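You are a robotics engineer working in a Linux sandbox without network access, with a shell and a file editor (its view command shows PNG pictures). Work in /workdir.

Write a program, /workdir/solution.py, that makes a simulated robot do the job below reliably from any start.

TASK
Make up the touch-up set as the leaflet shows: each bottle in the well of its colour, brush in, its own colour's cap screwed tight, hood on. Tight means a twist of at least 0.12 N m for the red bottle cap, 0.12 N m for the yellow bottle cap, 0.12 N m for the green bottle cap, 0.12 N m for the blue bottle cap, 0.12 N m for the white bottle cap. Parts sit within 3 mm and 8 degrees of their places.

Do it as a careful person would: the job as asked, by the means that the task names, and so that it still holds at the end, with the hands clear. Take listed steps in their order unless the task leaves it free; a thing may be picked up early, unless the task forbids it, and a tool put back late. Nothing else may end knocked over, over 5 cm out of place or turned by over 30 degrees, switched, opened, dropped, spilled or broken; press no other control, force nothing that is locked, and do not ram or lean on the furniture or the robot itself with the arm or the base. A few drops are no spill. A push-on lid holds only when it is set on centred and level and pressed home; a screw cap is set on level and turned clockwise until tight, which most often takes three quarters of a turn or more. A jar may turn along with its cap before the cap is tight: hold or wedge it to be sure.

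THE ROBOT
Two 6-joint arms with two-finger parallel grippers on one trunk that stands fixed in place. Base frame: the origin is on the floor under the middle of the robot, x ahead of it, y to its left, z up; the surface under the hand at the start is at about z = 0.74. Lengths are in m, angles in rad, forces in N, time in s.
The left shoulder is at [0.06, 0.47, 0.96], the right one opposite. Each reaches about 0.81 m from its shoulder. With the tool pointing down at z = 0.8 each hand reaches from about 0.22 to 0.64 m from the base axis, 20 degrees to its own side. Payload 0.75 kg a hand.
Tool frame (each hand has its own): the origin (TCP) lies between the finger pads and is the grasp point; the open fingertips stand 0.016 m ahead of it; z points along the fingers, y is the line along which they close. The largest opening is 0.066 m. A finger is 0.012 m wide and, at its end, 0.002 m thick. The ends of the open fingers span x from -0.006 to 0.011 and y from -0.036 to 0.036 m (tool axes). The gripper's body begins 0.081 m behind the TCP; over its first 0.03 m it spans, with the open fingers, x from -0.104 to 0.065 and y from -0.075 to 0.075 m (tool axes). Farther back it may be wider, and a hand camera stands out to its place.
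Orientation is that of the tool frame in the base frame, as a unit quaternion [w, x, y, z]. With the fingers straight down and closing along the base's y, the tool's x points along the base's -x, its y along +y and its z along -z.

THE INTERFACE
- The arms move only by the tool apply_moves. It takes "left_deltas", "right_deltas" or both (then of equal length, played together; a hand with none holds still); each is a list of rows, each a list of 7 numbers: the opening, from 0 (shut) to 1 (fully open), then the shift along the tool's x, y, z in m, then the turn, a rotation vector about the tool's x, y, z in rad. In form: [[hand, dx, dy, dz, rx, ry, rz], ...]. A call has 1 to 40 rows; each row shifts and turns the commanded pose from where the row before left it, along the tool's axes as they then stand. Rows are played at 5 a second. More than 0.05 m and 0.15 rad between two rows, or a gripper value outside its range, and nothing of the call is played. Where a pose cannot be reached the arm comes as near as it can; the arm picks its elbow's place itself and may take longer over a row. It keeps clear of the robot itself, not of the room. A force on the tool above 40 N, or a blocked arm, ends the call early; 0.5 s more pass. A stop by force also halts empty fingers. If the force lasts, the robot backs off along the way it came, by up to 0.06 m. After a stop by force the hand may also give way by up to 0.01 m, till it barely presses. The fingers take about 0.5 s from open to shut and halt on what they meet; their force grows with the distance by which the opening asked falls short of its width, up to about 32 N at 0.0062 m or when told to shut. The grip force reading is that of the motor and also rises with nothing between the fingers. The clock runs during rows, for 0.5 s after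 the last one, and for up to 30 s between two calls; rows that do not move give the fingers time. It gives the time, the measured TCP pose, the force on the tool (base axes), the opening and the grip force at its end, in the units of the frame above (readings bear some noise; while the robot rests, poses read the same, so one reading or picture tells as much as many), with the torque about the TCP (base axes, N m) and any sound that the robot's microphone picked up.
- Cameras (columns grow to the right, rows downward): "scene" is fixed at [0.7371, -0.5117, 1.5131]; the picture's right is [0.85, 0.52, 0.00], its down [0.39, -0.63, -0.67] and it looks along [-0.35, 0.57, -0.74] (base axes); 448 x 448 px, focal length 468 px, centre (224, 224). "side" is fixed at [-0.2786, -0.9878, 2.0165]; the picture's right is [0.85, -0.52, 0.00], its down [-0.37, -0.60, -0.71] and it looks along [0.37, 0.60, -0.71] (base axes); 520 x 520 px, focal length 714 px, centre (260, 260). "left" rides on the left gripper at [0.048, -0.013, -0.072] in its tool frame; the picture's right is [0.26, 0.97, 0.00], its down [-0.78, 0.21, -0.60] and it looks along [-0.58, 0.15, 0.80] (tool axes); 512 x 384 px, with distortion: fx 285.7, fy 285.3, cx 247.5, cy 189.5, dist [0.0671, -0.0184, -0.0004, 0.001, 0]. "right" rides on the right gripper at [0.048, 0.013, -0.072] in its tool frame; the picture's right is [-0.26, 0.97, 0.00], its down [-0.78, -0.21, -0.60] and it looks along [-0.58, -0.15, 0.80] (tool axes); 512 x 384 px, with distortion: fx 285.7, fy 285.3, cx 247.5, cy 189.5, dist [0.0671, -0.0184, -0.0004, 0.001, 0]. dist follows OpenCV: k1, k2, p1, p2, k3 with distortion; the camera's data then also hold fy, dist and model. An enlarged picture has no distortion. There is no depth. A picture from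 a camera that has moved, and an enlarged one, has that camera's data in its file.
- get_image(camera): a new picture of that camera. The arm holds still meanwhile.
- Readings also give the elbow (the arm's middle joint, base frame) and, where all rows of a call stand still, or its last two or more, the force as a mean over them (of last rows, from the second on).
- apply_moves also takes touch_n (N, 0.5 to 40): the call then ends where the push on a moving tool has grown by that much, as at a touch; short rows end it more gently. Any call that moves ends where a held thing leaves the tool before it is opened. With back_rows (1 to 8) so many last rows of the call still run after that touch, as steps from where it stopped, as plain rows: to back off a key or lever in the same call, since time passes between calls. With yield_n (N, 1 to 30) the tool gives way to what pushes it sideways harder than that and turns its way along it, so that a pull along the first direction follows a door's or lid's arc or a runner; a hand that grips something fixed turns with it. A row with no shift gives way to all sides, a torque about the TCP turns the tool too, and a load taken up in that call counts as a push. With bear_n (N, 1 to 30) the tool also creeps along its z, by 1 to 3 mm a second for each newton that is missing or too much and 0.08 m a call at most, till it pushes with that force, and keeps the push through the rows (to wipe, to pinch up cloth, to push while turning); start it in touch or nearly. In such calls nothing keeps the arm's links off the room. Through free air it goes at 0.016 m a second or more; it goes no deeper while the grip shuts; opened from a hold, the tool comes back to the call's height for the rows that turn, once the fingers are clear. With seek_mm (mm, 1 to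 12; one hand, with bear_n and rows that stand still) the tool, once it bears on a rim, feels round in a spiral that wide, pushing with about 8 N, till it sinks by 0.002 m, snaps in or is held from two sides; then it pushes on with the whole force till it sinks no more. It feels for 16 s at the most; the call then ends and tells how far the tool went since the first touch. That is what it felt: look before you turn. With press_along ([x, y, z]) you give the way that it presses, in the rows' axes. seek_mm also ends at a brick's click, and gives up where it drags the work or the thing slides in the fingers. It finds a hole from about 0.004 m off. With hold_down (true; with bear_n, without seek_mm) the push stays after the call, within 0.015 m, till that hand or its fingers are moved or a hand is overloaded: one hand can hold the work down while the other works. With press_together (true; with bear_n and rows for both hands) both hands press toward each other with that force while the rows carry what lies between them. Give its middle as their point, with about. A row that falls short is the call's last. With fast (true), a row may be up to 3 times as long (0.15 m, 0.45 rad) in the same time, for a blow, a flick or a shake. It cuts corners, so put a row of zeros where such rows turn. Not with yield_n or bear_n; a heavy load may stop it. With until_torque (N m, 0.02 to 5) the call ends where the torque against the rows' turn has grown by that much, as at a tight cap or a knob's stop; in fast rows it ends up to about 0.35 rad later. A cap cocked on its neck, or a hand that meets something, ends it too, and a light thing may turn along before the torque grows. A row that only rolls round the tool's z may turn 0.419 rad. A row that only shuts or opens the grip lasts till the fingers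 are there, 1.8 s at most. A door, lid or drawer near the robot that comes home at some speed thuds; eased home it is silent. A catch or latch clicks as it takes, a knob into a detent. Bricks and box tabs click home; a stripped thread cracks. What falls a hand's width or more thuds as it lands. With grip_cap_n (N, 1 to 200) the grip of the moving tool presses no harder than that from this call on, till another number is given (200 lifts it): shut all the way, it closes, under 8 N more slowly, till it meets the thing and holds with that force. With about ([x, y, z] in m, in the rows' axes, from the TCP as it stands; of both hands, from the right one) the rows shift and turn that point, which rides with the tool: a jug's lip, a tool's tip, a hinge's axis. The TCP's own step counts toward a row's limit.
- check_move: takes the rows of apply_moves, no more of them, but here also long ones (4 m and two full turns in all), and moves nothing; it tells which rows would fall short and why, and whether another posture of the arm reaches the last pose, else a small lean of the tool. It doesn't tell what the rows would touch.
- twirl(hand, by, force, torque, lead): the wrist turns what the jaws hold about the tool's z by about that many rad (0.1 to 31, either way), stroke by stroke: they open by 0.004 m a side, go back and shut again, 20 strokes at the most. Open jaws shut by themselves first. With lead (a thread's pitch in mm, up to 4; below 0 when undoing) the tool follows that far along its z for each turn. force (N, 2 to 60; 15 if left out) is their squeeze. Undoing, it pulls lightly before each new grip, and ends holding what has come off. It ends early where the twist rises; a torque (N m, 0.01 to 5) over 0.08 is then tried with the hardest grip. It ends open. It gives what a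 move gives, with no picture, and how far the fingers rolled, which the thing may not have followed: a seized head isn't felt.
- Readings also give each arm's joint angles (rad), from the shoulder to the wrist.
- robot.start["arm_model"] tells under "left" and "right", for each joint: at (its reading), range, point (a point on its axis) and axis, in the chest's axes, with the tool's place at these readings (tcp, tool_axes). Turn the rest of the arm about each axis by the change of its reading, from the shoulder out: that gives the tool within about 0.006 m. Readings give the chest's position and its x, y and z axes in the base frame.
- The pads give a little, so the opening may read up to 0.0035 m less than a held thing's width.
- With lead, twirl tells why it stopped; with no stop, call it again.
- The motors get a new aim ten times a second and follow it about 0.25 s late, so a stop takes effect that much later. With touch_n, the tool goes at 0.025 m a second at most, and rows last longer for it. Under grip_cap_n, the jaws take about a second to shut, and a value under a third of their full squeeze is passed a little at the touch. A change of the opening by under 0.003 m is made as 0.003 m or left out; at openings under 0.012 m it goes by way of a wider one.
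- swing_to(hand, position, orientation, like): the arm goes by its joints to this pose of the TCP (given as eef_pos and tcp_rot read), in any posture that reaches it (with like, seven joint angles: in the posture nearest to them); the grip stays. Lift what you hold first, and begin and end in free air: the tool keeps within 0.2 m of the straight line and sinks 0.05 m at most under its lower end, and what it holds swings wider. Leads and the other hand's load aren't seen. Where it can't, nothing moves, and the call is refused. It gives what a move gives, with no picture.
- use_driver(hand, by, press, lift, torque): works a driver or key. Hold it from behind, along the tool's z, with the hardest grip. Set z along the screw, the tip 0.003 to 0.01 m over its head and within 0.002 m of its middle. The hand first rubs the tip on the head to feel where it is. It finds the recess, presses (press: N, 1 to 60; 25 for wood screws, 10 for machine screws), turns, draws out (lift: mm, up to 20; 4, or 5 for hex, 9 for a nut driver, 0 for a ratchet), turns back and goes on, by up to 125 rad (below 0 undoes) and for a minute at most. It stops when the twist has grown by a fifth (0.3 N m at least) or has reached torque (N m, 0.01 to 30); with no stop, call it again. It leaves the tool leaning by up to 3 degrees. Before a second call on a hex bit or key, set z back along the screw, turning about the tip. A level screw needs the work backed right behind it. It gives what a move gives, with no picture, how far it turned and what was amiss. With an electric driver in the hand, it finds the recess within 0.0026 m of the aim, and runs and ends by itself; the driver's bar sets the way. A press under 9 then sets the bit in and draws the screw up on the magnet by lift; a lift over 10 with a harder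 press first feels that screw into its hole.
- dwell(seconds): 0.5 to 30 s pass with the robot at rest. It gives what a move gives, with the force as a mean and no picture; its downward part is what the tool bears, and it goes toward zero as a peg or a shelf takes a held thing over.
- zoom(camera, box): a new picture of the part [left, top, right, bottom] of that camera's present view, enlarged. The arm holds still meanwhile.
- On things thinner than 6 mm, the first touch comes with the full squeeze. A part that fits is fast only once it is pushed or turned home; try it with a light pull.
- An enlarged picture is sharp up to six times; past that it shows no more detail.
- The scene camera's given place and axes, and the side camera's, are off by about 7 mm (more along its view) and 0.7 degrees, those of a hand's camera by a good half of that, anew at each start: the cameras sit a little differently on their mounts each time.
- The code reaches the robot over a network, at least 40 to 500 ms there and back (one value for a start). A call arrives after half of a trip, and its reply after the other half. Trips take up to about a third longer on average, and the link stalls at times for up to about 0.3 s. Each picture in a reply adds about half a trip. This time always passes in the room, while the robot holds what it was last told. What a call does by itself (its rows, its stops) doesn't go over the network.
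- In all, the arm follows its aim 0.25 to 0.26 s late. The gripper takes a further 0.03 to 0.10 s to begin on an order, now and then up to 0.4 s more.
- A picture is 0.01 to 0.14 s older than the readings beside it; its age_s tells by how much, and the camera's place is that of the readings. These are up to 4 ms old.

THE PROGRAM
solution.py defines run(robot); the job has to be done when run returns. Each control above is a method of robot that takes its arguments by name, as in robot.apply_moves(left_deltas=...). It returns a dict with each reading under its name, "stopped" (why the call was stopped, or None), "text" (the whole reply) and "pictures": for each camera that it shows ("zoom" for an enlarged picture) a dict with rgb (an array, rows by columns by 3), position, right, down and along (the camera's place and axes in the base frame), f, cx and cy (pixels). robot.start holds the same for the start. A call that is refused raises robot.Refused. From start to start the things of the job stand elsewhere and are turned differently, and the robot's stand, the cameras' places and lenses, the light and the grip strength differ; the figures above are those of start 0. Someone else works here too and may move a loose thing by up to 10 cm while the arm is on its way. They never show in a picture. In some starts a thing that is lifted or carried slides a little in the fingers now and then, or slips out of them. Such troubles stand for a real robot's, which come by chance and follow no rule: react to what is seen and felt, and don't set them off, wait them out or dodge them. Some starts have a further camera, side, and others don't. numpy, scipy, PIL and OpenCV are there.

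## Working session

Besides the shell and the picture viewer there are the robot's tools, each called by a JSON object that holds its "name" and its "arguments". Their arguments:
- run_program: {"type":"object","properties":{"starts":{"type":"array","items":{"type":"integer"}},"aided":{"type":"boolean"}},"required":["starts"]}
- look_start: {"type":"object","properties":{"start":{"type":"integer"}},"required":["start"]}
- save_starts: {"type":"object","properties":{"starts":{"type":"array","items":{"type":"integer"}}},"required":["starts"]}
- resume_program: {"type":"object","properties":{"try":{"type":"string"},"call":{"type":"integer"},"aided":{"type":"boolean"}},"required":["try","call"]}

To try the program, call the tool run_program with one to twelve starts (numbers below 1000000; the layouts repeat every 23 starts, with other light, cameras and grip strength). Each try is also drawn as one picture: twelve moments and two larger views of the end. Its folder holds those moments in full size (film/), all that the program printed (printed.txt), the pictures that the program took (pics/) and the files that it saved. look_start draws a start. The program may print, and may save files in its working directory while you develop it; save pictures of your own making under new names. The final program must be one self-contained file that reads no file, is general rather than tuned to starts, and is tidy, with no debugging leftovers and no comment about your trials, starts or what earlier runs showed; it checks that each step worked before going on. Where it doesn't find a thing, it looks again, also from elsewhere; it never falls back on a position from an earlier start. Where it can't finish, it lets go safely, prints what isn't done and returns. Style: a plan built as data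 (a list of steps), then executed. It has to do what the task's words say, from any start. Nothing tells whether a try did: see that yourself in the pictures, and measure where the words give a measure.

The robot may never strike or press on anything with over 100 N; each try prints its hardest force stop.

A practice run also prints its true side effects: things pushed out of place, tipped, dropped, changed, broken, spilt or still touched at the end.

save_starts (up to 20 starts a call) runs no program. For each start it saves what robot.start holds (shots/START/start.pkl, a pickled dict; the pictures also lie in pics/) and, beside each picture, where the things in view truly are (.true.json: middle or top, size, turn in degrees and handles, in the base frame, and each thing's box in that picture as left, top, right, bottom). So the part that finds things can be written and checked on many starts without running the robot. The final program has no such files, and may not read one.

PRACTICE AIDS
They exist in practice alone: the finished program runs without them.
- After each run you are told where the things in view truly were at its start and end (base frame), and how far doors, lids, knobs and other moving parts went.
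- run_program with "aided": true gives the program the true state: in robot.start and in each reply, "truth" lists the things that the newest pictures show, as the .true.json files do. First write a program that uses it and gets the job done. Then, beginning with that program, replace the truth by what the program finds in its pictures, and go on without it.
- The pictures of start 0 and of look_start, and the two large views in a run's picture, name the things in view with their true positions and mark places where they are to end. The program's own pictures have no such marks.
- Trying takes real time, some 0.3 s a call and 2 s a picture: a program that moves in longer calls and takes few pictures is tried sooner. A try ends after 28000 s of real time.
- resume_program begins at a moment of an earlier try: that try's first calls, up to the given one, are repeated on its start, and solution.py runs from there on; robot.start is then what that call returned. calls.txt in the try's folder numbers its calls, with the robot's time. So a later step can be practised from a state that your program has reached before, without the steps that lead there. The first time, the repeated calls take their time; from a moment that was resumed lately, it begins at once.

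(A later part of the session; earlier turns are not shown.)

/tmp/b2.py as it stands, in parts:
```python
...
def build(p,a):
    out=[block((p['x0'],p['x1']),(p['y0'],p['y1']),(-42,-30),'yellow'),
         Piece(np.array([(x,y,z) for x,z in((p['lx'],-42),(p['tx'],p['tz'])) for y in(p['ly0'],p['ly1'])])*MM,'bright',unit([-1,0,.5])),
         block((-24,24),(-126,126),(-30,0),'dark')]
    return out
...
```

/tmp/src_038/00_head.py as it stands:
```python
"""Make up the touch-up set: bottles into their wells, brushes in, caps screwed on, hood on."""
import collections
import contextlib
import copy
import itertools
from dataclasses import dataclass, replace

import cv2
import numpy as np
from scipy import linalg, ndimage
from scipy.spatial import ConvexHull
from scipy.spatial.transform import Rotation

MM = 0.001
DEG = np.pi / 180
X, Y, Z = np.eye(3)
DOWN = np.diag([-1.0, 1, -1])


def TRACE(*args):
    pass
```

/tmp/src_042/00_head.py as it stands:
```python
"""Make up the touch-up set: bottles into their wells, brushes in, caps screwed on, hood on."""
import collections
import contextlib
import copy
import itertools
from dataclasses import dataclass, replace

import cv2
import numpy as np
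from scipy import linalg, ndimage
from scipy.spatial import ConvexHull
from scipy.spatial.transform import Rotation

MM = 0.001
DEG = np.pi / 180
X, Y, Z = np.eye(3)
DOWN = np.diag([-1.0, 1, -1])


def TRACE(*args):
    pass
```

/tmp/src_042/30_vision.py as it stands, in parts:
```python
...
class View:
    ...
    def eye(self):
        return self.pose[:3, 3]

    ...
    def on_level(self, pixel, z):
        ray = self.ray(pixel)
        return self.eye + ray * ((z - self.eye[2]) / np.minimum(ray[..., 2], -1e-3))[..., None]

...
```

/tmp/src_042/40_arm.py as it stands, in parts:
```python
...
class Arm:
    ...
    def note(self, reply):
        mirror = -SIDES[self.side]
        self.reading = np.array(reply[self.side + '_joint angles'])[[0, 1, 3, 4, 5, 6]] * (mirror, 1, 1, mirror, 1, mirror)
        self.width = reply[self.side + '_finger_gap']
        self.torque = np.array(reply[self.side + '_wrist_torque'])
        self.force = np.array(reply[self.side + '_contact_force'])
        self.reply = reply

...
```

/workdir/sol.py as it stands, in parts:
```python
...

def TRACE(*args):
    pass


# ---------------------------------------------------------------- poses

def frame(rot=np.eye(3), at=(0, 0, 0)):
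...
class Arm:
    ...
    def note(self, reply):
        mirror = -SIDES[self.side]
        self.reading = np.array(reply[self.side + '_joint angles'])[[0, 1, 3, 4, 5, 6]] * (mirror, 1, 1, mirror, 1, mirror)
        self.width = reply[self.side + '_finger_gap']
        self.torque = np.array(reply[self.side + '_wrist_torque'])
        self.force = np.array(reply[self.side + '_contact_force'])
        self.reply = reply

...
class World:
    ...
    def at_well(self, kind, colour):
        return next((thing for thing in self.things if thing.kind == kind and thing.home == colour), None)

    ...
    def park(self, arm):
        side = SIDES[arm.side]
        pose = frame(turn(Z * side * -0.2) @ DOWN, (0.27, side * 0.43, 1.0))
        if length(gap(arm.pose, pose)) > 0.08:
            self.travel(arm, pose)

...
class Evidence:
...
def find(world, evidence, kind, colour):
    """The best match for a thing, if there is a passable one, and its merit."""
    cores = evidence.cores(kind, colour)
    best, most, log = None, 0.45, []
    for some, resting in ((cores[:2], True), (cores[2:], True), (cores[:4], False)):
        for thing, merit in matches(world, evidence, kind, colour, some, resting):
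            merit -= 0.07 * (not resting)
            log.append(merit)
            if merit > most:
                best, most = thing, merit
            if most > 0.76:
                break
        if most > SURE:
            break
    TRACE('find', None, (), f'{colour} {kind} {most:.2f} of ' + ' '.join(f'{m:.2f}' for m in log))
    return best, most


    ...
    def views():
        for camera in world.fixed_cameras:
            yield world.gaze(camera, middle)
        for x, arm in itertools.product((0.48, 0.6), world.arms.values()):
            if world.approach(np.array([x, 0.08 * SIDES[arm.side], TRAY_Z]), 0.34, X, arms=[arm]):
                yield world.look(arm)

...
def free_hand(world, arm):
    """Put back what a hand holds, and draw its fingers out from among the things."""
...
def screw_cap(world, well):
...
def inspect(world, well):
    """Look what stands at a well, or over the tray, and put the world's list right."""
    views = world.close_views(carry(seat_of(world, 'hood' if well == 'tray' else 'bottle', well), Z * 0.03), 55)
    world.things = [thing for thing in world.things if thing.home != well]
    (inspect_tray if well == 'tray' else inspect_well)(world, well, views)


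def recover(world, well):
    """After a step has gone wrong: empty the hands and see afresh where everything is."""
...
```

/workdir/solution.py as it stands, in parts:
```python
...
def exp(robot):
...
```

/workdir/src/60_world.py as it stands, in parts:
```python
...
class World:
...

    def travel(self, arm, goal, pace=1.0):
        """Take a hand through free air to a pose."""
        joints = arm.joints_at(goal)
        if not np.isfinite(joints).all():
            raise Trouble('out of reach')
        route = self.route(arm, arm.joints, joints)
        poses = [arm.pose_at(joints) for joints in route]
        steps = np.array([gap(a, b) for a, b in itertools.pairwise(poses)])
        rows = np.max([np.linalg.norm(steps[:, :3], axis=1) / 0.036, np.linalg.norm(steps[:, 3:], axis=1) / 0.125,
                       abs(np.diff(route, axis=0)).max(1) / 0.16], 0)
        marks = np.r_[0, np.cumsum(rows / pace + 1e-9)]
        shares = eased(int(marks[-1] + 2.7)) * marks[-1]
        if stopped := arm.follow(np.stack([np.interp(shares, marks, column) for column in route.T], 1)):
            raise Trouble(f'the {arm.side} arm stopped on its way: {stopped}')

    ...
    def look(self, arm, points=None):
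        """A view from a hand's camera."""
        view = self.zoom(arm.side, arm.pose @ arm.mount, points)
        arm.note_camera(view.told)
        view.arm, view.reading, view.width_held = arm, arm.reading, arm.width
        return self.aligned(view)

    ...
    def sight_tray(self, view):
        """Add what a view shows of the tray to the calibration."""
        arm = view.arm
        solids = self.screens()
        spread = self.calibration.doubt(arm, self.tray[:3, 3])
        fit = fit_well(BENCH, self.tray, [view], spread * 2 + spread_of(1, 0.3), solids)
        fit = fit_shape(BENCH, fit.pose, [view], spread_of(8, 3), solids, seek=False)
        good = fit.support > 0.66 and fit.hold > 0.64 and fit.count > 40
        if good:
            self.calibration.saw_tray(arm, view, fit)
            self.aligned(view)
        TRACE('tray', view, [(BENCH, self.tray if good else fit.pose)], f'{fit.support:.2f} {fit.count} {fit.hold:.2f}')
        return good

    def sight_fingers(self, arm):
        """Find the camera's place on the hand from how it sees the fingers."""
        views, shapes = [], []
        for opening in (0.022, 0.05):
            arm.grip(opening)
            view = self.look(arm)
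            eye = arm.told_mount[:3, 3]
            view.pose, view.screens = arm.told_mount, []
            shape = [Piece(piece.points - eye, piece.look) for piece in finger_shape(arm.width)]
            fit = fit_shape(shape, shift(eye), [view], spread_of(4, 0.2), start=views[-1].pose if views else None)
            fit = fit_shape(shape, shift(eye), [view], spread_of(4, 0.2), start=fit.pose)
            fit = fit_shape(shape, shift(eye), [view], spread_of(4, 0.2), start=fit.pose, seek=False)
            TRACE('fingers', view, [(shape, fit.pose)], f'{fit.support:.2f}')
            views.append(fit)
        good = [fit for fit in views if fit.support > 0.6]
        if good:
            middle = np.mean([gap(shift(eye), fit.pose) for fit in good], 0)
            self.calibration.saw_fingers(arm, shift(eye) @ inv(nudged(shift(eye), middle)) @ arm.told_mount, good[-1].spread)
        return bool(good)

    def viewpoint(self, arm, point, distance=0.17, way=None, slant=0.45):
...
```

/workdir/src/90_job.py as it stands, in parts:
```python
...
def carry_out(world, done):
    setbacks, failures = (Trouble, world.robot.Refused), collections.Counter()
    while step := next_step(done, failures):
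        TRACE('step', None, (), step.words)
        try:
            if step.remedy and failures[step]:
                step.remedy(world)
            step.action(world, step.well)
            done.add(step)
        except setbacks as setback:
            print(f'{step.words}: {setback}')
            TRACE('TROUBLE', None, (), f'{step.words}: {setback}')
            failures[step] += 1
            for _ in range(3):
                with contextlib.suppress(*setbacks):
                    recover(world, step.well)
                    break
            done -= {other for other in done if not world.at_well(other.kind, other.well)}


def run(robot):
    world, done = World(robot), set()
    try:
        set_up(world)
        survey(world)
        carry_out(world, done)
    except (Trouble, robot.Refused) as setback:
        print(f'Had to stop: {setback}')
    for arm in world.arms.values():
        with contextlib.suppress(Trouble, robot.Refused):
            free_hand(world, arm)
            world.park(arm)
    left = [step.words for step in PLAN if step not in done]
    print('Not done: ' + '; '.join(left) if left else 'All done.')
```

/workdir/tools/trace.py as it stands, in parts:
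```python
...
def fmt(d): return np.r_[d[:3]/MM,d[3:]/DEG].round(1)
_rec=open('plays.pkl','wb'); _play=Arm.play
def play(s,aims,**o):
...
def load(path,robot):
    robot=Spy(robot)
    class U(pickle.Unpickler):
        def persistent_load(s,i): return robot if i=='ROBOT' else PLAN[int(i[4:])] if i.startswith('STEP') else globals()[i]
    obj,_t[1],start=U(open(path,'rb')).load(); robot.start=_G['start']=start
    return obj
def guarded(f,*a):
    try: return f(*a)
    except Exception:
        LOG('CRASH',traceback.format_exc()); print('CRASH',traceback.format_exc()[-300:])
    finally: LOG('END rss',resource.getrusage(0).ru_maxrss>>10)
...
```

View /workdir/runs/046_start314/film.png

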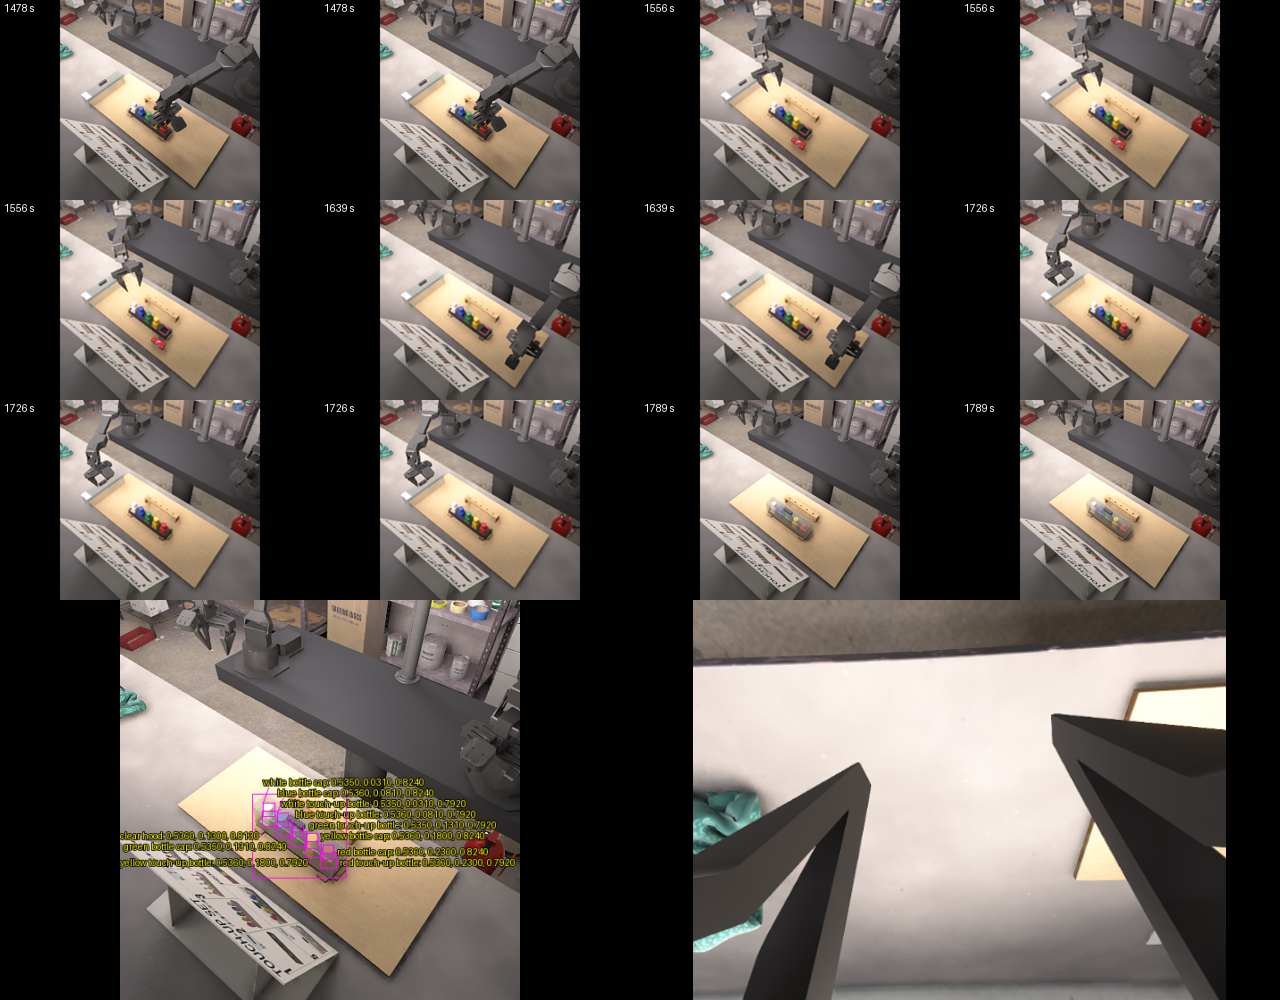

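```bash
cd /workdir; cat src/10_geometry.py src/30_vision.py src/50_calibration.py
```

```text
# ---------------------------------------------------------------- poses

def frame(rot=np.eye(3), at=(0, 0, 0)):
    pose = np.eye(4)
    pose[:3, :3], pose[:3, 3] = rot, at
    return pose


def inv(pose):
    rot = pose[:3, :3].T
    return frame(rot, -rot @ pose[:3, 3])


def carry(pose, points):
    return np.asarray(points) @ pose[:3, :3].T + pose[:3, 3]


def turn(vector):
    return cv2.Rodrigues(np.array(vector, float))[0]


def turn_of(rot):
    return Rotation.from_matrix(rot).as_rotvec()


def shift(by):
    return frame(at=by)


def raised(pose, by):
    return shift(Z * by) @ pose


def spin(vector, about=(0, 0, 0)):
    rot = turn(vector)
    return frame(rot, about - rot @ about)


def nudged(pose, delta):
    """The pose shifted by delta[:3] and turned about its own origin by delta[3:], in the outer axes."""
    return frame(turn(delta[3:]) @ pose[:3, :3], pose[:3, 3] + delta[:3])


def gap(a, b):
    """The delta that nudges pose a to pose b."""
    return np.r_[b[:3, 3] - a[:3, 3], turn_of(b[:3, :3] @ a[:3, :3].T)]


def unit(v):
    return np.asarray(v, float) / (np.linalg.norm(v) + 1e-12)


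def length(v):
    return float(np.linalg.norm(v))


def swing(a, b):
    """The shortest turn that takes direction a to direction b."""
    axis = np.cross(a, b)
    return unit(axis) * np.arctan2(length(axis), np.dot(a, b))


def wrap(angle):
    return (angle + np.pi) % (2 * np.pi) - np.pi


def heading(v):
    return float(np.arctan2(v[1], v[0]))


def level(angle):
    return np.array([np.cos(angle), np.sin(angle), 0.0])


YAWS = np.array([spin(Z * k * 15 * DEG) for k in range(24)])


# ---------------------------------------------------------------- convex pieces

class Piece:
    """A convex solid, or a flat mark that faces one way. `look` names how it stands out in a picture."""

    def __init__(self, points, look=None, facing=None, coarse=None):
        self.points, self.look, self.facing = np.array(points, float), look, facing
        self.middle = self.points.mean(0)
        self.radius = np.linalg.norm(self.points - self.middle, axis=1).max()
        self.box = np.array(list(itertools.product(*zip(self.points.min(0), self.points.max(0)))))
        self.planes = None
        if facing is None:
            hull = ConvexHull(self.points if coarse is None else coarse)
            self.planes = np.unique(hull.equations.round(6), axis=0)

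    def distance(self, points):
        """Distance of points from the solid, negative inside; a little short beside its edges."""
        return (points @ self.planes[:, :3].T + self.planes[:, 3]).max(-1)

    def hides(self, points, eye, grow):
        """Whether the solid, grown by `grow`, lies between each point and the eye."""
        start = points @ self.planes[:, :3].T + self.planes[:, 3] - grow
        slope = (eye - points) @ self.planes[:, :3].T
        cross = -start / np.where(abs(slope) < 1e-12, 1e-12, slope)
        enter = np.where(slope < 0, cross, 0).max(1)
        leave = np.where(slope >= 0, cross, 1).min(1)
        return enter < leave


def ring(radius, z, sides=40):
    a = np.arange(sides) * 2 * np.pi / sides
    return np.c_[radius * np.cos(a), radius * np.sin(a), np.full(sides, z)] * MM


def lathe(profile, look):
    """A round solid about z from (radius, z) pairs in mm."""
    return Piece(np.vstack([ring(r, z) for r, z in profile]), look,
                 coarse=np.vstack([ring(r, z, 12) for r, z in profile]))


def disc(radius, z, look, facing=Z):
    return Piece(ring(radius, z), look, facing)


def corners(xs, ys, zs):
    return np.array(list(itertools.product(xs, ys, zs)), float) * MM


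def block(xs, ys, zs, look=None):
    return Piece(corners(xs, ys, zs), look)


def rounded(xs, ys, zs, radius):
    """Points on a box (mm) with rounded edges."""
    ways = np.array([unit(w) for w in itertools.product((0, 0.45, 1), repeat=3) if max(w) == 1])
    signs = corners((-1, 1), (-1, 1), (-1, 1)) / MM
    inner = corners(xs, ys, zs) - signs * radius * MM
    return (inner[:, None] + signs[:, None] * ways * radius * MM).reshape(-1, 3)
# ---------------------------------------------------------------- pictures

class View:
    """A picture without distortion, with its camera's pose in the base frame."""

    def __init__(self, picture):
        self.rgb = cv2.GaussianBlur(picture['rgb'].astype(np.float32), (0, 0), 0.7)
        self.height, self.width = self.rgb.shape[:2]
        self.f, self.centre = picture['f'], np.array([picture['cx'], picture['cy']]) - 0.5
        u, _, vt = np.linalg.svd(np.c_[picture['right'], picture['down'], picture['along']])
        self.told = frame(u @ vt, picture['position'])
        self.pose = self.told
        self.screens = []

    @property
    def eye(self):
        return self.pose[:3, 3]

    def project(self, points):
        local = carry(inv(self.pose), points)
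        depth = local[..., 2]
        return self.centre + self.f * local[..., :2] / np.maximum(depth, 1e-3)[..., None], depth

    def ray(self, pixel):
        flat = (np.asarray(pixel, float) - self.centre) / self.f
        return np.concatenate([flat, np.ones(flat.shape[:-1] + (1,))], -1) @ self.pose[:3, :3].T

    def on_level(self, pixel, z):
        ray = self.ray(pixel)
        return self.eye + ray * ((z - self.eye[2]) / np.minimum(ray[..., 2], -1e-3))[..., None]

    def inside(self, pixels, margin=0):
        return ((pixels >= margin) & (pixels <= np.array([self.width, self.height]) - 1 - margin)).all(-1)

    def sample(self, pixels):
        grid = np.asarray(pixels, np.float32).reshape(-1, np.shape(pixels)[-2], 2)
        values = cv2.remap(self.rgb, grid, None, cv2.INTER_LINEAR, borderMode=cv2.BORDER_REPLICATE)
        return values.reshape(np.shape(pixels)[:-1] + (3,))

    def cover(self, solids, grow=0):
        """The pixels on which the (piece, pose) solids lie, and `grow` more round them."""
        mask = np.zeros((self.height, self.width), np.uint8)
        for piece, pose in solids:
            local = carry(inv(self.pose) @ pose, piece.points) - 0.01 * Z
            front, back = local[local[:, 2] > 0][:, None], local[local[:, 2] <= 0]
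            cuts = front + (back - front) * front[..., 2:] / (front - back)[..., 2:]
            local = np.vstack([front[:, 0], cuts.reshape(-1, 3)]) + 0.01 * Z
            if len(local):
                pixels = (self.centre + self.f * local[:, :2] / local[:, 2:]) * 4
                cv2.fillConvexPoly(mask, cv2.convexHull(pixels.round().astype(np.int32)), 1, shift=2)
        size = 2 * abs(grow) + 1
        return (cv2.dilate if grow > 0 else cv2.erode)(mask, np.ones((size, size), np.uint8)) > 0

    def depths(self, solids):
        """For each pixel, the depth at which it meets the first of the (piece, pose) solids."""
        depth = np.full((self.height, self.width), np.inf, np.float32)
        for piece, pose in solids:
            rows, columns = np.nonzero(self.cover([(piece, pose)]))
            heights = piece.planes[:, :3] @ carry(inv(pose), self.eye) + piece.planes[:, 3]
            slopes = self.ray(np.c_[columns, rows]) @ (pose[:3, :3] @ piece.planes[heights > 0, :3].T)
            meets = (heights[heights > 0] / np.maximum(-slopes, 1e-6)).max(1, initial=0)
            depth[rows, columns] = np.minimum(depth[rows, columns], meets)
        return depth

    def sees(self, points, solids=(), grow=0.001):
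        """Whether each point is in the picture, with none of the (piece, pose) solids before it."""
        pixels, depth = self.project(points)
        seen = self.inside(pixels, 2) & (depth > 0.02)
        for piece, pose in itertools.chain(solids, self.screens):
            if piece.planes is None or not seen.any():
                continue
            back = inv(pose)
            local, eye = carry(back, points[seen]), carry(back, self.eye)
            way = local - eye
            along = np.clip(way @ (piece.middle - eye) / (way * way).sum(1), 0, 1)
            if np.linalg.norm(eye + along[:, None] * way - piece.middle, axis=1).min() < piece.radius + grow:
                seen[seen] = ~piece.hides(local, eye, grow)
        return seen


def tones(rgb):
    """Brightness, red over green and green over blue, as logarithms."""
    log = np.log(rgb + 12)
    return np.stack([np.log(rgb.mean(-1) + 12), log[..., 0] - log[..., 1], log[..., 1] - log[..., 2]], -1)


# The way in `tones` by which a piece differs from what lies round it, and how far a difference in any way counts.
# A crease need not show at all.
LOOKS = {'red': (0, 1, 0, 0), 'green': (0, -1, 0, 0), 'blue': (0, -0.3, -0.8, 0), 'yellow': (0.2, 0, 1, 0), 'white': (1.2, -0.3, -1.2, 0),
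         'pale': (1, 0, 0, 0), 'bright': (0.8, 0, 0, 0), 'dark': (-1, 0, 0, 0), 'shaded': (0, 0, 0, 1.1), 'crease': (0, 0, 0, 1)}


def outline(shape, pose, view, solids=(), count=160):
    """Points on the visible rims of a shape's pieces: base-frame places, outward normals in the picture, looks."""
    eye = carry(inv(pose), view.eye)
    rims = []
    for piece in shape:
        if piece.look is None or piece.facing is not None and piece.facing @ unit(eye - piece.middle) < 0.15:
            continue
        pixels, depth = view.project(carry(pose, piece.points))
        if depth.min() < 0.005:
            continue
        loop = cv2.convexHull(pixels.astype(np.float32), returnPoints=False)[:, 0]
        steps = np.roll(pixels[loop], -1, 0) - pixels[loop]
        rims.append((piece, loop, steps, np.linalg.norm(steps, axis=1) + 1e-9, depth))
    spacing = np.clip(sum(rim[3].sum() for rim in rims) / count, 2.5, 14)
    found = [(np.zeros((0, 3)), np.zeros((0, 2)), np.zeros((0, 4)))]
    for piece, loop, steps, sizes, depth in rims:
        ends = np.cumsum(sizes)
        marks = np.arange(spacing / 2, ends[-1], spacing)
        k = np.searchsorted(ends, marks)
        a, b, left = loop[k], np.roll(loop, -1)[k], (ends[k] - marks) / sizes[k]
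        part = (left * depth[b] / (left * depth[b] + (1 - left) * depth[a]))[:, None]
        points = piece.points[a] * part + piece.points[b] * (1 - part)
        keep = np.ones(len(points), bool)
        for other in shape:
            if other is not piece and other.planes is not None and piece.facing is None:
                keep &= ~other.hides(points, eye, 0.1 * MM)
            elif other.planes is not None and other is not piece:
                keep &= ~other.hides(points, eye, -0.2 * MM)
        normals = np.c_[steps[k, 1], -steps[k, 0]] / sizes[k, None]
        found.append((carry(pose, points[keep]), normals[keep], np.tile(LOOKS[piece.look], (keep.sum(), 1))))
    points, normals, looks = (np.concatenate(column) for column in zip(*found))
    seen = view.sees(points, solids)
    return points[seen], normals[seen], looks[seen]


def edge_profiles(view, pixels, normals, looks, reach):
    """For each rim point, how much like the wanted edge the picture is at each pixel along its normal (0 to 1),
    and where exactly that edge lies."""
    offsets = np.arange(-reach - 3, reach + 4)
    line = pixels[:, None] + offsets[:, None] * normals[:, None]
    across = normals[:, None, ::-1] * (1.2, -1.2)
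    rgb = (view.sample(line - across) + view.sample(line) + view.sample(line + across)) / 3
    slope = np.linalg.norm(rgb[:, 2:] - rgb[:, :-2], axis=-1)
    before, here, after = slope[:, 1:-3], slope[:, 2:-2], slope[:, 3:-1]
    tone = tones(rgb)
    step = (tone[:, :-6] + tone[:, 1:-5] - tone[:, 5:-1] - tone[:, 6:]) / 2
    size = np.linalg.norm(step, axis=-1)
    wanted = np.maximum(np.einsum('nok,nk->no', step, looks[:, :3]), size * looks[:, 3:])
    strength = np.clip(wanted / 0.22, 0, 1) * 0.75 + 0.25 * np.clip(size / 0.3, 0, 1)
    strength *= (here >= before) & (here > after) & view.inside(line[:, 3:-3], 2)
    strength *= here / (here + 8) * np.sqrt(here / (here.max(1, keepdims=True) + 1e-6)) ** 0.5
    exact = offsets[3:-3] + np.clip(0.5 * (before - after) / np.minimum(before - 2 * here + after, -1e-6), -0.5, 0.5)
    return strength, exact


def rim_motion(view, points, normals, about):
    """Pixels by which each rim point moves along its normal for a nudge of the shape about a point."""
    local = carry(inv(view.pose), points)
    depth = local[:, 2:]
    pull = view.f / depth * np.c_[normals, -(normals * local[:, :2]).sum(1, keepdims=True) / depth]
    pull = pull @ view.pose[:3, :3].T
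    return np.c_[pull, np.cross(points - about, pull)]


@dataclass
class Fit:
    pose: np.ndarray
    support: float = 0.0                    # share of the visible rim that lies on edges
    count: int = 0                          # visible rim points
    spread: np.ndarray = None               # covariance of a nudge of the pose
    hold: float = 0.0                       # that share for the rim that fixes the pose in its least certain direction


def spread_of(shifts, turns, axes=np.eye(3)):
    """Covariance of a nudge from its standard deviations in mm and degrees along the given axes."""
    sizes = np.r_[np.broadcast_to(shifts, 3) * MM, np.broadcast_to(turns, 3) * DEG]
    root = np.kron(np.eye(2), axes) * np.maximum(sizes, 1e-6)
    return root @ root.T


def search(shape, pose, views, spread, solids, dice):
    """The pose within the spread whose rim lies best on edges, by ever narrower random trials, and how many pixels it moved."""
    root = np.linalg.cholesky(spread)
    motions, profiles = [], []
    rims = [(view, *outline(shape, pose, view, solids, 110)) for view in views]
    rims = [(view, points, normals, looks, rim_motion(view, points, normals, pose[:3, 3]) @ root)
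            for view, points, normals, looks in rims if len(points)]
    if not rims:
        return pose, 0
    reach = int(np.clip(2.6 * max(np.linalg.norm(rim[4], axis=1).max() for rim in rims), 4, 90))
    for view, points, normals, looks, motion in rims:
        profiles.append(edge_profiles(view, view.project(points)[0], normals, looks, reach)[0])
        motions.append(motion)
    motion, profile = np.concatenate(motions).astype(np.float32), np.concatenate(profiles).astype(np.float32)
    profile = np.pad(profile, ((0, 0), (1, 1)))
    rows = np.arange(len(profile)) * profile.shape[1]
    stiffness = motion.T @ motion / len(motion)
    trials = dice.normal(size=(1500, 6)) * 1.2
    trials[0] = 0
    blur = max(reach / 9, 1.5)
    while True:
        soft = profile.copy()
        for k in range(1, int(2 * blur) + 1):
            fade = np.float32(np.exp(-0.5 * (k / blur) ** 2))
            soft[:, k:] = np.maximum(soft[:, k:], profile[:, :-k] * fade)
            soft[:, :-k] = np.maximum(soft[:, :-k], profile[:, k:] * fade)
        soft[:, [0, -1]] = 0
        where = np.clip(trials.astype(np.float32) @ motion.T + (reach + 1.5), 0, 2 * reach + 2).astype(np.int32)
        score = soft.ravel()[where + rows].mean(1) - 0.004 * (trials ** 2).sum(1)
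        best = trials[np.argsort(-score)[:25]]
        if blur < 1.2:
            return nudged(pose, root @ best[0]), abs(motion @ best[0]).max()
        jitter = np.linalg.cholesky(np.linalg.inv(np.eye(6) * 4 + stiffness * 3 / blur ** 2))
        trials = np.vstack([best, np.repeat(best, 24, 0) + dice.normal(size=(600, 6)) @ jitter.T])
        blur /= 1.6


def fit_shape(shape, guess, views, spread, solids=(), start=None, seek=True):
    """Lay a shape's rim on the edges in the views, near a guess with the given spread."""
    pose = guess if start is None else start
    dice = np.random.default_rng(0)
    for _ in range(3 * seek):
        pose, moved = search(shape, pose, views, spread, solids, dice)
        if moved < 5:
            break
    prior = np.linalg.inv(spread)
    for width in (2.5, 1.6, 1.0, 0.8):
        motions, strengths, places, plain = [], [], [], []
        for view in views:
            points, normals, looks = outline(shape, pose, view, solids)
            if len(points):
                strength, exact = edge_profiles(view, view.project(points)[0], normals, looks, 6)
                grain = np.clip(view.f * 0.3 * MM / length(view.eye - pose[:3, 3]), 1, 2)     # pixels to which the shapes are true
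                motions.append(rim_motion(view, points, normals, pose[:3, 3]) / grain)
                strengths.append(strength)
                places.append(exact / grain)
                plain.append((looks != LOOKS['crease']).any(1))
        if sum(map(len, motions)) < 8:
            return Fit(pose, spread=spread)
        motion, strength, exact, plain = map(np.concatenate, (motions, strengths, places, plain))
        delta, owed, rows = np.zeros(6), gap(pose, guess), np.arange(len(motion))
        for _ in range(4):
            miss = exact - (motion @ delta)[:, None]
            weights = strength / (1 + (miss / width) ** 2) ** 2
            pick = weights.argmax(1)
            weight, place = weights[rows, pick], exact[rows, pick]
            trust = weight / max(width, 1.0) ** 2 * min(1, 25 / len(motion))
            firmness = (motion.T * trust) @ motion + prior
            delta = np.linalg.solve(firmness, (motion.T * trust) @ place + prior @ owed)
        pose = nudged(pose, delta)
        on_edge = strength * (abs(exact - (motion @ delta)[:, None]) < 1.5)
    support, pushes = np.clip(on_edge.max(1) / 0.5, 0, 1)[plain], motion[plain, :3]
    whole = pushes.T @ pushes
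    slack = np.eye(3) * (0.02 * np.trace(whole) + 1)
    hold = linalg.eigvalsh((pushes.T * support) @ pushes + slack, whole + slack)[0]
    return Fit(pose, support.sum() / max(len(support), 1), len(support), np.linalg.inv(firmness), hold)


def fit_well(shape, guess, views, spread, solids=(), tries=8):
    """The best of several fits that set out from here and there within the spread."""
    dice, fits = np.random.default_rng(1), []
    for k in range(tries):
        start = nudged(guess, dice.multivariate_normal(np.zeros(6), spread) * (k > 0))
        fits.append(fit_shape(shape, guess, views, spread, solids, start))
        if fits[-1].support > 0.78 and fits[-1].hold > 0.72 or not fits[0].count:
            break
    return max(fits, key=lambda fit: (fit.support + fit.hold) * min(fit.count / max(fits[0].count, 1) * 1.5, 1))
# ---------------------------------------------------------------- calibration

class Calibration:
    """Finds the arms' errors and the tray's place together, from all pictures of the tray and the fingers so far."""

    ARM_SPREAD = np.r_[np.array([0.7, 0.4, 0.4, 2, 2, 2]) * DEG, [4 * MM] * 3, [0.25 * DEG] * 3, [1.2 * MM] * 3]
    TRAY_SPREAD = np.array([15 * MM, 15 * MM, 0.2 * MM, 0.03 * DEG, 0.03 * DEG, 2 * DEG])

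    def __init__(self, arms, tray_guess):
        self.arms, self.guess, self.tray = list(arms), tray_guess, tray_guess
        self.sightings, self.mounts = [], {}
        self.covariance = np.diag(np.r_[self.ARM_SPREAD, self.ARM_SPREAD, self.TRAY_SPREAD] ** 2)
        self.known, self.known_firmness = np.zeros(36), np.linalg.inv(self.covariance)

    @property
    def state(self):
        return np.r_[self.arms[0].errors, self.arms[1].errors, gap(self.guess, self.tray)]

    def settle(self):
        """Sum up the pictures so far, and allow that the tray may slide a little from here on."""
        self.covariance[30:, 30:] += spread_of((0.5, 0.5, 0), (0, 0, 0.15))
        self.known, self.known_firmness = self.state, np.linalg.inv(self.covariance)
        self.sightings, self.mounts = [], {}

    def saw_fingers(self, arm, mount, spread):
        self.mounts[arm.side] = gap(arm.told_mount, mount), np.linalg.inv(spread + spread_of(0.3, 0.1))
        self.solve()

    def saw_tray(self, arm, view, fit):
        firmness = np.linalg.inv(fit.spread + spread_of(0.35, 0.08))
        self.sightings.append((arm, view.reading, inv(view.pose) @ fit.pose, firmness))
        self.solve()

    def camera_slope(self, arm, reading, point):
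        """The camera's pose, and how errors nudge what it sees at a point, relative to the tray's own nudge."""
        joints = reading + arm.errors[:6]
        tool = arm.pose_at(joints)
        camera, axes = tool @ arm.mount, tool[:3, :3]
        point = carry(camera, point)
        first = 15 * self.arms.index(arm)
        slope = np.zeros((6, 36))
        slope[:, first:first + 6] = jacobian(arm.shoulder, joints, point)
        slope[:3, first + 6:first + 9] = axes
        slope[:, first + 9:first + 12] = np.c_[np.cross(axes.T, point - camera[:3, 3]), axes.T].T
        slope[:3, first + 12:first + 15] = np.eye(3)
        return camera, slope

    def doubt(self, arm, point):
        """Covariance of the pose in which this arm's camera now shows something at a point, as against the tray."""
        slope = self.camera_slope(arm, arm.reading, carry(inv(arm.pose @ arm.mount), point))[1]
        slope[:, 30:] = -np.eye(6)
        slope[:3, 33:] = np.cross(point - self.tray[:3, 3], np.eye(3)).T
        return slope @ self.covariance @ slope.T + spread_of(0.5, 0.15)

    def solve(self):
        for _ in range(3):
            state = self.state
            firmness, pull = self.known_firmness.copy(), self.known_firmness @ (self.known - state)
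            for k, arm in enumerate(self.arms):
                if arm.side in self.mounts:
                    seen, weight = self.mounts[arm.side]
                    part = slice(15 * k + 6, 15 * k + 12)
                    firmness[part, part] += weight
                    pull[part] += weight @ (seen - state[part])
            for arm, reading, seen, weight in self.sightings:
                camera, slope = self.camera_slope(arm, reading, seen[:3, 3])
                slope[:, 30:] = -np.eye(6)
                miss = gap(camera @ seen, self.tray)
                oddity = miss @ np.linalg.solve(np.linalg.inv(weight) + slope @ self.covariance @ slope.T, miss)
                weight = weight / (1 + oddity / 15)
                firmness += slope.T @ weight @ slope
                pull += slope.T @ weight @ miss
            self.covariance = np.linalg.inv(firmness)
            state += self.covariance @ pull
            self.arms[0].errors, self.arms[1].errors = state[:15], state[15:30]
            self.tray = nudged(self.guess, state[30:])
```

```bash
cd /workdir; cat /tmp/capyaw.py; python3 /tmp/capyaw.py runs/042_* | cut -c1-200; grep -c "trim grip" runs/042_*/log.txt; grep -h "TROUBLE" runs/042_*/log.txt | cut -c1-150 | head -40; python3 -m pyflakes --version
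```

```text
import sys,pickle,re
import numpy as np
for d in sys.argv[1:]:
    T=[]
    with open(d+'/truth.pkl','rb') as f:
        while True:
            try: T.append(pickle.load(f))
            except EOFError: break
    L=open(d+'/log.txt').read().split('\n'); out=[]
    for i,l in enumerate(L):
        if '] strokes ' in l:
            n=int(l[1:].split()[0]); col=re.search(r'locate (\w+) cap',L[i-1])[1]
            def get(tr,nm): 
                return next((t for t in tr if t['name']==nm),None)
            b=[t for t in T if t[0]<=n][-1][2]
            c0,b0=get(b,col+' bottle cap'),get(b,col+' touch-up bottle')
            a=next(t[2] for t in T[::-1] if get(t[2],col+' bottle cap') and get(t[2],col+' touch-up bottle'))
            c1,b1=get(a,col+' bottle cap'),get(a,col+' touch-up bottle')
            out.append('%s %d(%.3f)'%(col[:3],720+((c0['yaw']-(b0 or b1)['yaw'])-(c1['yaw']-b1['yaw']))%360,c0['centre'][2]))
    print(d[-3:],'  '.join(out))
299 gre 789(0.829)  blu 791(0.829)  yel 789(0.829)  whi 786(0.829)  red 788(0.829)
300 gre 787(0.829)  blu 791(0.829)  yel 785(0.829)  whi 786(0.829)  red 787(0.829)
301 gre 790(0.829)  blu 789(0.829)  yel 789(0.829)  whi 789(0.829)  red 788(0.829)
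302 gre 787(0.829)  blu 787(0.829)  yel 790(0.829)  whi 784(0.829)  red 789(0.829)
303 gre 792(0.829)  blu 791(0.829)  yel 789(0.829)  whi 788(0.829)  red 786(0.829)
304 gre 788(0.829)  blu 787(0.829)  yel 786(0.829)  whi 788(0.829)  red 788(0.829)
305 gre 789(0.829)  blu 786(0.829)  yel 787(0.829)  whi 785(0.829)  red 791(0.829)
306 gre 789(0.829)  blu 788(0.829)  yel 788(0.829)  whi 785(0.829)  red 786(0.829)
307 gre 788(0.829)  blu 788(0.829)  yel 787(0.829)  whi 787(0.829)  red 786(0.829)
314 gre 788(0.829)  blu 786(0.829)  yel 786(0.829)  whi 787(0.829)  red 785(0.829)
321 gre 788(0.829)  yel 786(0.829)  whi 787(0.829)  red 788(0.829)
322 gre 793(0.829)  blu 792(0.829)  yel 789(0.829)  whi 788(0.829)  red 787(0.829)
runs/042_start299/log.txt:1
runs/042_start300/log.txt:1
runs/042_start301/log.txt:1
runs/042_start302/log.txt:2
runs/042_start303/log.txt:1
runs/042_start304/log.txt:3
runs/042_start305/log.txt:1
runs/042_start306/log.txt:4
runs/042_start307/log.txt:4
runs/042_start314/log.txt:4
runs/042_start321/log.txt:3
runs/042_start322/log.txt:2
[647 1367s cpu334] TROUBLE hood on: the hood is not where it was
[705 1497s cpu240] TROUBLE red cap screwed tight: the red cap is not in its place
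[793 1662s cpu266] TROUBLE red bottle into its well: the red bottle is not where it was
[941 1961s cpu349] TROUBLE red bottle into its well: the red bottle is not where it was
[1074 2205s cpu437] TROUBLE red bottle into its well: found no red bottle
[1237 2588s cpu535] TROUBLE red bottle into its well: the red bottle is not in its place
[1368 2825s cpu624] TROUBLE red bottle into its well: found no red bottle
[452 990s cpu208] TROUBLE blue cap screwed tight: the blue cap is not in its place
[597 1320s cpu300] TROUBLE blue bottle into its well: found no blue bottle
[742 1666s cpu379] TROUBLE blue bottle into its well: found no blue bottle
[879 1950s cpu460] TROUBLE blue bottle into its well: found no blue bottle
[1016 2251s cpu548] TROUBLE blue bottle into its well: found no blue bottle
[1153 2577s cpu649] TROUBLE blue bottle into its well: found no blue bottle
python3.13: No module named pyflakes
```

```bash
cd /workdir; python3 - <<'P'
import re
p='src/00_head.py'; s=open(p).read()
s=s.replace("\n\n\ndef TRACE(*args):\n    pass\n","\n"); open(p,'w').write(s)
p='src/62_finding.py'; s=open(p).read()
s=s.replace("best, most, log = None, 0.45, []","best, most = None, 0.45").replace("            log.append(merit)\n","")
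s=s.replace("""f'{colour} {kind} {most:.2f} of ' + ' '.join(f'{m:.2f}' for m in log))""","f'{colour} {kind} {most:.2f}')")
open(p,'w').write(s)
P
cat > tools/build.sh <<'E'
#!/bin/bash
# build.sh            -> solution.py = final program (TRACE lines left out)
# build.sh exp.py     -> solution.py = program + experiment (redefines run)
cd /workdir
python3 - "$@" <<'P'
import glob,sys
s='\n\n'.join(open(f).read().rstrip('\n')+'\n' for f in sorted(glob.glob('src/*.py')))
plain=''.join(l for l in s.splitlines(True) if not l.lstrip().startswith('TRACE('))
open('final.py','w').write(plain)
s+='\n\ndef TRACE(*args):\n    pass\n'
open('sol.py','w').write(s)
for a in sys.argv[1:]: s+='\n\n'+open(a).read()
open('solution.py','w').write(s if sys.argv[1:] else plain)
P
python3 -m py_compile solution.py final.py
E
tools/build.sh; grep -c TRACE solution.py; wc -l solution.py
cat > tools/unused.py <<'P'
import ast,collections,builtins
src=open('/workdir/final.py').read(); t=ast.parse(src)
loads=collections.Counter(); 
for n in ast.walk(t):
    if isinstance(n,ast.Name) and isinstance(n.ctx,ast.Load): loads[n.id]+=1
    if isinstance(n,ast.Attribute) and isinstance(n.ctx,ast.Load): loads[n.attr]+=1
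defs=set()
for n in ast.walk(t):
    if isinstance(n,(ast.FunctionDef,ast.ClassDef)):
        defs.add(n.name)
        if not loads[n.name] and not n.name.startswith('__'): print('unused def',n.name,n.lineno)
    if isinstance(n,ast.Attribute) and isinstance(n.ctx,ast.Store) and not loads[n.attr]: print('unused attr',n.attr,n.lineno)
    if isinstance(n,(ast.Import,ast.ImportFrom)):
        for a in n.names:
            defs.add(a.asname or a.name)
            if not loads[a.asname or a.name]: print('unused import',a.name)
for n in t.body:
    if isinstance(n,ast.Assign):
        for m in ast.walk(n):
            if isinstance(m,ast.Name) and isinstance(m.ctx,ast.Store):
                defs.add(m.id)
                if not loads[m.id]: print('unused global',m.id)
def funcs(n):
    for m in n.body:
        if isinstance(m,ast.FunctionDef): yield m
        if isinstance(m,ast.ClassDef): yield from funcs(m)
for f in funcs(t):
    st={m.id for m in ast.walk(f) if isinstance(m,ast.Name) and isinstance(m.ctx,ast.Store)}|{m.arg for m in ast.walk(f) if isinstance(m,ast.arg)}|{m.name for m in ast.walk(f) if isinstance(m,ast.ExceptHandler) and m.name}
    ld={m.id for m in ast.walk(f) if isinstance(m,ast.Name) and isinstance(m.ctx,ast.Load)}
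    if st-ld-{'_','self'}: print('unused local',f.name,st-ld-{'_','self'})
    und=ld-st-defs-set(dir(builtins))
    if und: print('UNDEFINED',f.name,und)
# default parameters never overridden
calls=collections.defaultdict(list)
for n in ast.walk(t):
    if isinstance(n,ast.Call): calls[n.func.id if isinstance(n.func,ast.Name) else getattr(n.func,'attr',None)].append(n)
for f in funcs(t):
    args=[a.arg for a in f.args.args if a.arg!='self']
    for k,a in enumerate(args):
        if k>=len(args)-len(f.args.defaults) and calls[f.name] and not any(len(c.args)>k or any(isinstance(x,ast.Starred) for x in c.args) or any(w.arg in(a,None) for w in c.keywords) for c in calls[f.name]): print('default never given',f.name,a)
print('longest',max(map(len,src.splitlines())), sum(len(l)>140 for l in src.splitlines()))
P
python3 tools/unused.py
```

```text
0
2202 solution.py
unused def run 2189
unused def on_level 296
unused local sight_fingers {'shapes'}
default never given sees grow
default never given route margin
default never given travel pace
default never given best_views most
longest 150 4
```

```bash
cd /workdir; python3 - <<'P'
def sub(p,*pairs):
    s=open(p).read()
    for a,b in pairs:
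        assert a in s,(p,a); s=s.replace(a,b)
    open(p,'w').write(s)
sub('src/30_vision.py',("""    def on_level(self, pixel, z):
        ray = self.ray(pixel)
        return self.eye + ray * ((z - self.eye[2]) / np.minimum(ray[..., 2], -1e-3))[..., None]

""",""))
sub('src/40_arm.py',("        self.torque = np.array(reply[self.side + '_wrist_torque'])\n",""))
sub('tools/trace.py',("_rec=open('plays.pkl'","Arm.torque=property(lambda s:np.array(s.reply[s.side+'_wrist_torque']))\n_rec=open('plays.pkl'"))
sub('src/60_world.py',("def travel(self, arm, goal, pace=1.0):","def travel(self, arm, goal):"),("rows / pace + 1e-9","rows + 1e-9"),
 ("view.width_held","view.finger_gap"),
 ("        views, shapes = [], []\n","        fits = []\n"),
 ("start=views[-1].pose if views else None","start=fits[-1].pose if fits else None"),
 ("            views.append(fit)\n        good = [fit for fit in views if","            fits.append(fit)\n        good = [fit for fit in fits if"),
 ("        return bool(good)\n",""),
 ("""{fit.hold:.2f}')
        return good

    def sight_fingers""","""{fit.hold:.2f}')

    def sight_fingers"""))
sub('src/90_job.py',("""                    break
            done -= {other""","""                    break
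        done -= {other"""),
 ("""    except (Trouble, robot.Refused) as setback:
        print(f'Had to stop: {setback}')""","""    except Exception as error:
        print(f'Had to stop: {error!r}')"""))
P
grep -n "sight_tray(\|sight_fingers(" src/*.py; tools/build.sh; python3 tools/unused.py; awk 'length>140{print FILENAME": "FNR": "length}' final.py
grep -n "^\[4[3-6][0-9] " runs/042_start321/log.txt | cut -c1-200; sed -n 440,456p runs/042_start321/calls.txt | cut -c1-150
```

```text
src/60_world.py:181:    def sight_tray(self, view):
src/60_world.py:194:    def sight_fingers(self, arm):
src/65_survey.py:55:            world.sight_tray(views[-1])
src/65_survey.py:105:        world.sight_fingers(arm)
src/80_hands.py:59:        world.sight_tray(world.look(arm))
src/90_job.py:27:    world.sight_tray(world.look(arm))
unused def run 2182
default never given sees grow
default never given route margin
default never given best_views most
longest 150 4
final.py: 1200: 143
final.py: 1686: 150
final.py: 1772: 145
final.py: 1866: 141
345:[433 940s cpu206] pic 113 load blue cap 0.87 69 1 [ 0.5  0.3 -0.9  0.1 -0.1  0.1] | true-est [0.6 4.  1.2] yaw 42 tilt 0
346:[434 940s cpu206] pic 114 tray 0.77 52 0.69
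347:[435 940s cpu206] pic 115 locate blue bottle 1.00 16 1.00 [ 0.3 -0.4  0.2  0.1  0.2  0.5] | true-est [-0.6  4.9 -0.2] yaw -90 tilt 0
348:[436 944s cpu206] steer z 27 miss [ 1.1 -0.8  1.6] F [2.3 3.6 2.3]
349:[437 945s cpu206] steer z 14 miss [-0.2 -1.1 -3.2] F [-0.3 -2.7  2. ]
350:[438 946s cpu206] steer z 4 miss [1.3 0.3 5.9] F [2.1 2.2 5.9]
351:[438 946s cpu206] cap [0.9 0.6 4.4]
352:[439 952s cpu207] cap [2.5 1.1 4.8]
353:[440 957s cpu207] cap [1.9 1.2 4.5]
354:[444 966s cpu207] pic 116 locate blue cap 0.49 85 0.42 [ 2.1  2.7  0.3 -0.   0.  -0.2] | true-est [-0.5  4.8  0.6] yaw 39 tilt 15
355:[444 966s cpu207] pic 117 locate blue cap 0.55 71 0.57 [ 4.3  5.3  0.3 -0.1  0.1 -0.2] | true-est [-2.7  2.2  5.6] yaw 39 tilt 15
356:[452 990s cpu208] pic 118 locate blue cap 0.52 204 0.49 [ 1.9  2.  -0.1 -0.  -0.   0. ] | true-est [-0.3  5.5  1. ] yaw 39 tilt 15
357:[452 990s cpu208] pic 119 locate blue cap 0.22 191 0.15 [ 2.6  0.6 -0.  -0.   0.  -0. ] | true-est [-0.9  6.9  6. ] yaw 39 tilt 15
358:[452 990s cpu208] TROUBLE blue cap screwed tight: the blue cap is not in its place
359:[460 1012s cpu208] pic 120 locate blue bottle 0.46 121 0.39 [ 0.   0.3  0.3 -0.1 -0.   0.3] | true-est [ 0.3  6.  -0.4] yaw -90 tilt 0
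360:[463 1020s cpu208] pic 121 tray 0.86 97 0.82
361:[465 1022s cpu208] pic 122 tray 0.79 83 0.71
362:[467 1026s cpu209] pic 123 tray 0.76 78 0.72
363:[469 1033s cpu209] pic 124 tray 0.92 42 0.93
440 957.2 s apply_moves
441 962.6 s apply_moves
442 964.0 s apply_moves
443 965.5 s apply_moves
444 965.8 s zoom
445 973.0 s apply_moves
446 977.2 s apply_moves
447 979.5 s dwell
448 979.7 s zoom
449 983.8 s apply_moves
450 988.0 s apply_moves
451 990.2 s dwell
452 990.4 s zoom
453 995.2 s apply_moves
454 999.0 s apply_moves
455 1001.2 s dwell
456 1001.4 s zoom
```

```bash
cd /workdir; cat > /tmp/e33.py <<'P'
def exp(robot):
    world,done=load('/workdir/runs/042_start321/ck/0422.pkl',robot); robot=world.robot
    for arm in world.arms.values():
        arm.note(robot.r.start); arm.aim,arm.aim_known,arm.lean=arm.reading,False,np.zeros(6); arm.opening=arm.width
    world.wound={'green'}
    recover(world,'blue')
    print([t.name for t in world.things if t.home=='blue'])
    for w in ('white','yellow','red','green'):
        inspect(world,w); print([t.name for t in world.things if t.home==w])
    inspect(world,'tray'); print([t.name for t in world.things if t.kind=='hood'])
    done-={o for o in done if not world.at_well(o.kind,o.well)}
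    screw_cap(world,'blue')
    for arm in world.arms.values(): free_hand(world,arm); world.park(arm)
def run(robot):
    _G['start']=None; guarded(exp,robot)
P
tools/build.sh tools/trace.py /tmp/e33.py
```

```text
(no output)
```

{"name": "resume_program", "arguments": {"try": "042_start321", "call": 452, "aided": true}}

```text
start 321: the program ran to its end; ended at 1356 s after 168 calls; force stops 0; side effects: none; picture: runs/047_start321/film.png
truly, at the start (base frame, m): red touch-up bottle middle [0.476, 0.426, 0.78], turned -67.0 degrees; brush insert middle [0.538, 0.401, 0.76], turned 76.0 degrees; yellow touch-up bottle middle [0.434, 0.36, 0.78], turned 18.0 degrees; brush insert middle [0.416, -0.096, 0.76], turned -105.0 degrees; green touch-up bottle middle [0.644, 0.374, 0.78], turned -112.0 degrees; brush insert middle [0.444, 0.125, 0.76], turned 123.0 degrees; blue touch-up bottle middle [0.433, 0.219, 0.78], turned 110.0 degrees; brush insert middle [0.388, -0.157, 0.755], turned -75.0 degrees; white touch-up bottle middle [0.655, 0.269, 0.78], turned -55.0 degrees; brush insert middle [0.48, -0.263, 0.76], turned 166.0 degrees; clear hood middle [0.67, 0.08, 0.801], turned -90.0 degrees; red bottle cap middle [0.398, 0.003, 0.765], turned -36.0 degrees; yellow bottle cap middle [0.6, -0.131, 0.765], turned -20.0 degrees; green bottle cap middle [0.396, -0.054, 0.765], turned -153.0 degrees; blue bottle cap middle [0.427, -0.151, 0.765], turned 87.0 degrees; white bottle cap middle [0.621, -0.274, 0.765], turned -145.0 degrees
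truly, at the end (base frame, m): red touch-up bottle middle [0.585, 0.182, 0.792], turned -91.0 degrees; brush insert middle [0.583, 0.133, 0.806], turned 0.0 degrees; yellow touch-up bottle middle [0.585, 0.132, 0.792], turned -90.0 degrees; brush insert middle [0.583, -0.018, 0.806], turned 159.0 degrees; green touch-up bottle middle [0.585, 0.083, 0.792], turned -90.0 degrees; brush insert middle [0.586, 0.183, 0.806], turned 82.0 degrees; blue touch-up bottle middle [0.585, 0.032, 0.792], turned -90.0 degrees; brush insert middle [0.585, 0.033, 0.806], turned 119.0 degrees; white touch-up bottle middle [0.584, -0.018, 0.792], turned -90.0 degrees; brush insert middle [0.585, 0.083, 0.806], turned 135.0 degrees; clear hood middle [0.671, 0.081, 0.801], turned -90.0 degrees; red bottle cap middle [0.399, 0.004, 0.765], turned -36.0 degrees; yellow bottle cap middle [0.601, -0.13, 0.765], turned -20.0 degrees; green bottle cap middle [0.585, 0.083, 0.824], turned -120.0 degrees; blue bottle cap middle [0.585, 0.032, 0.824], turned -31.0 degrees; white bottle cap middle [0.622, -0.273, 0.765], turned -145.0 degrees
['blue bottle', 'blue cap', 'brush']
['white bottle', 'brush']
['yellow bottle', 'brush']
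['red bottle', 'brush']
['green bottle', 'green cap', 'brush']
['hood']
```

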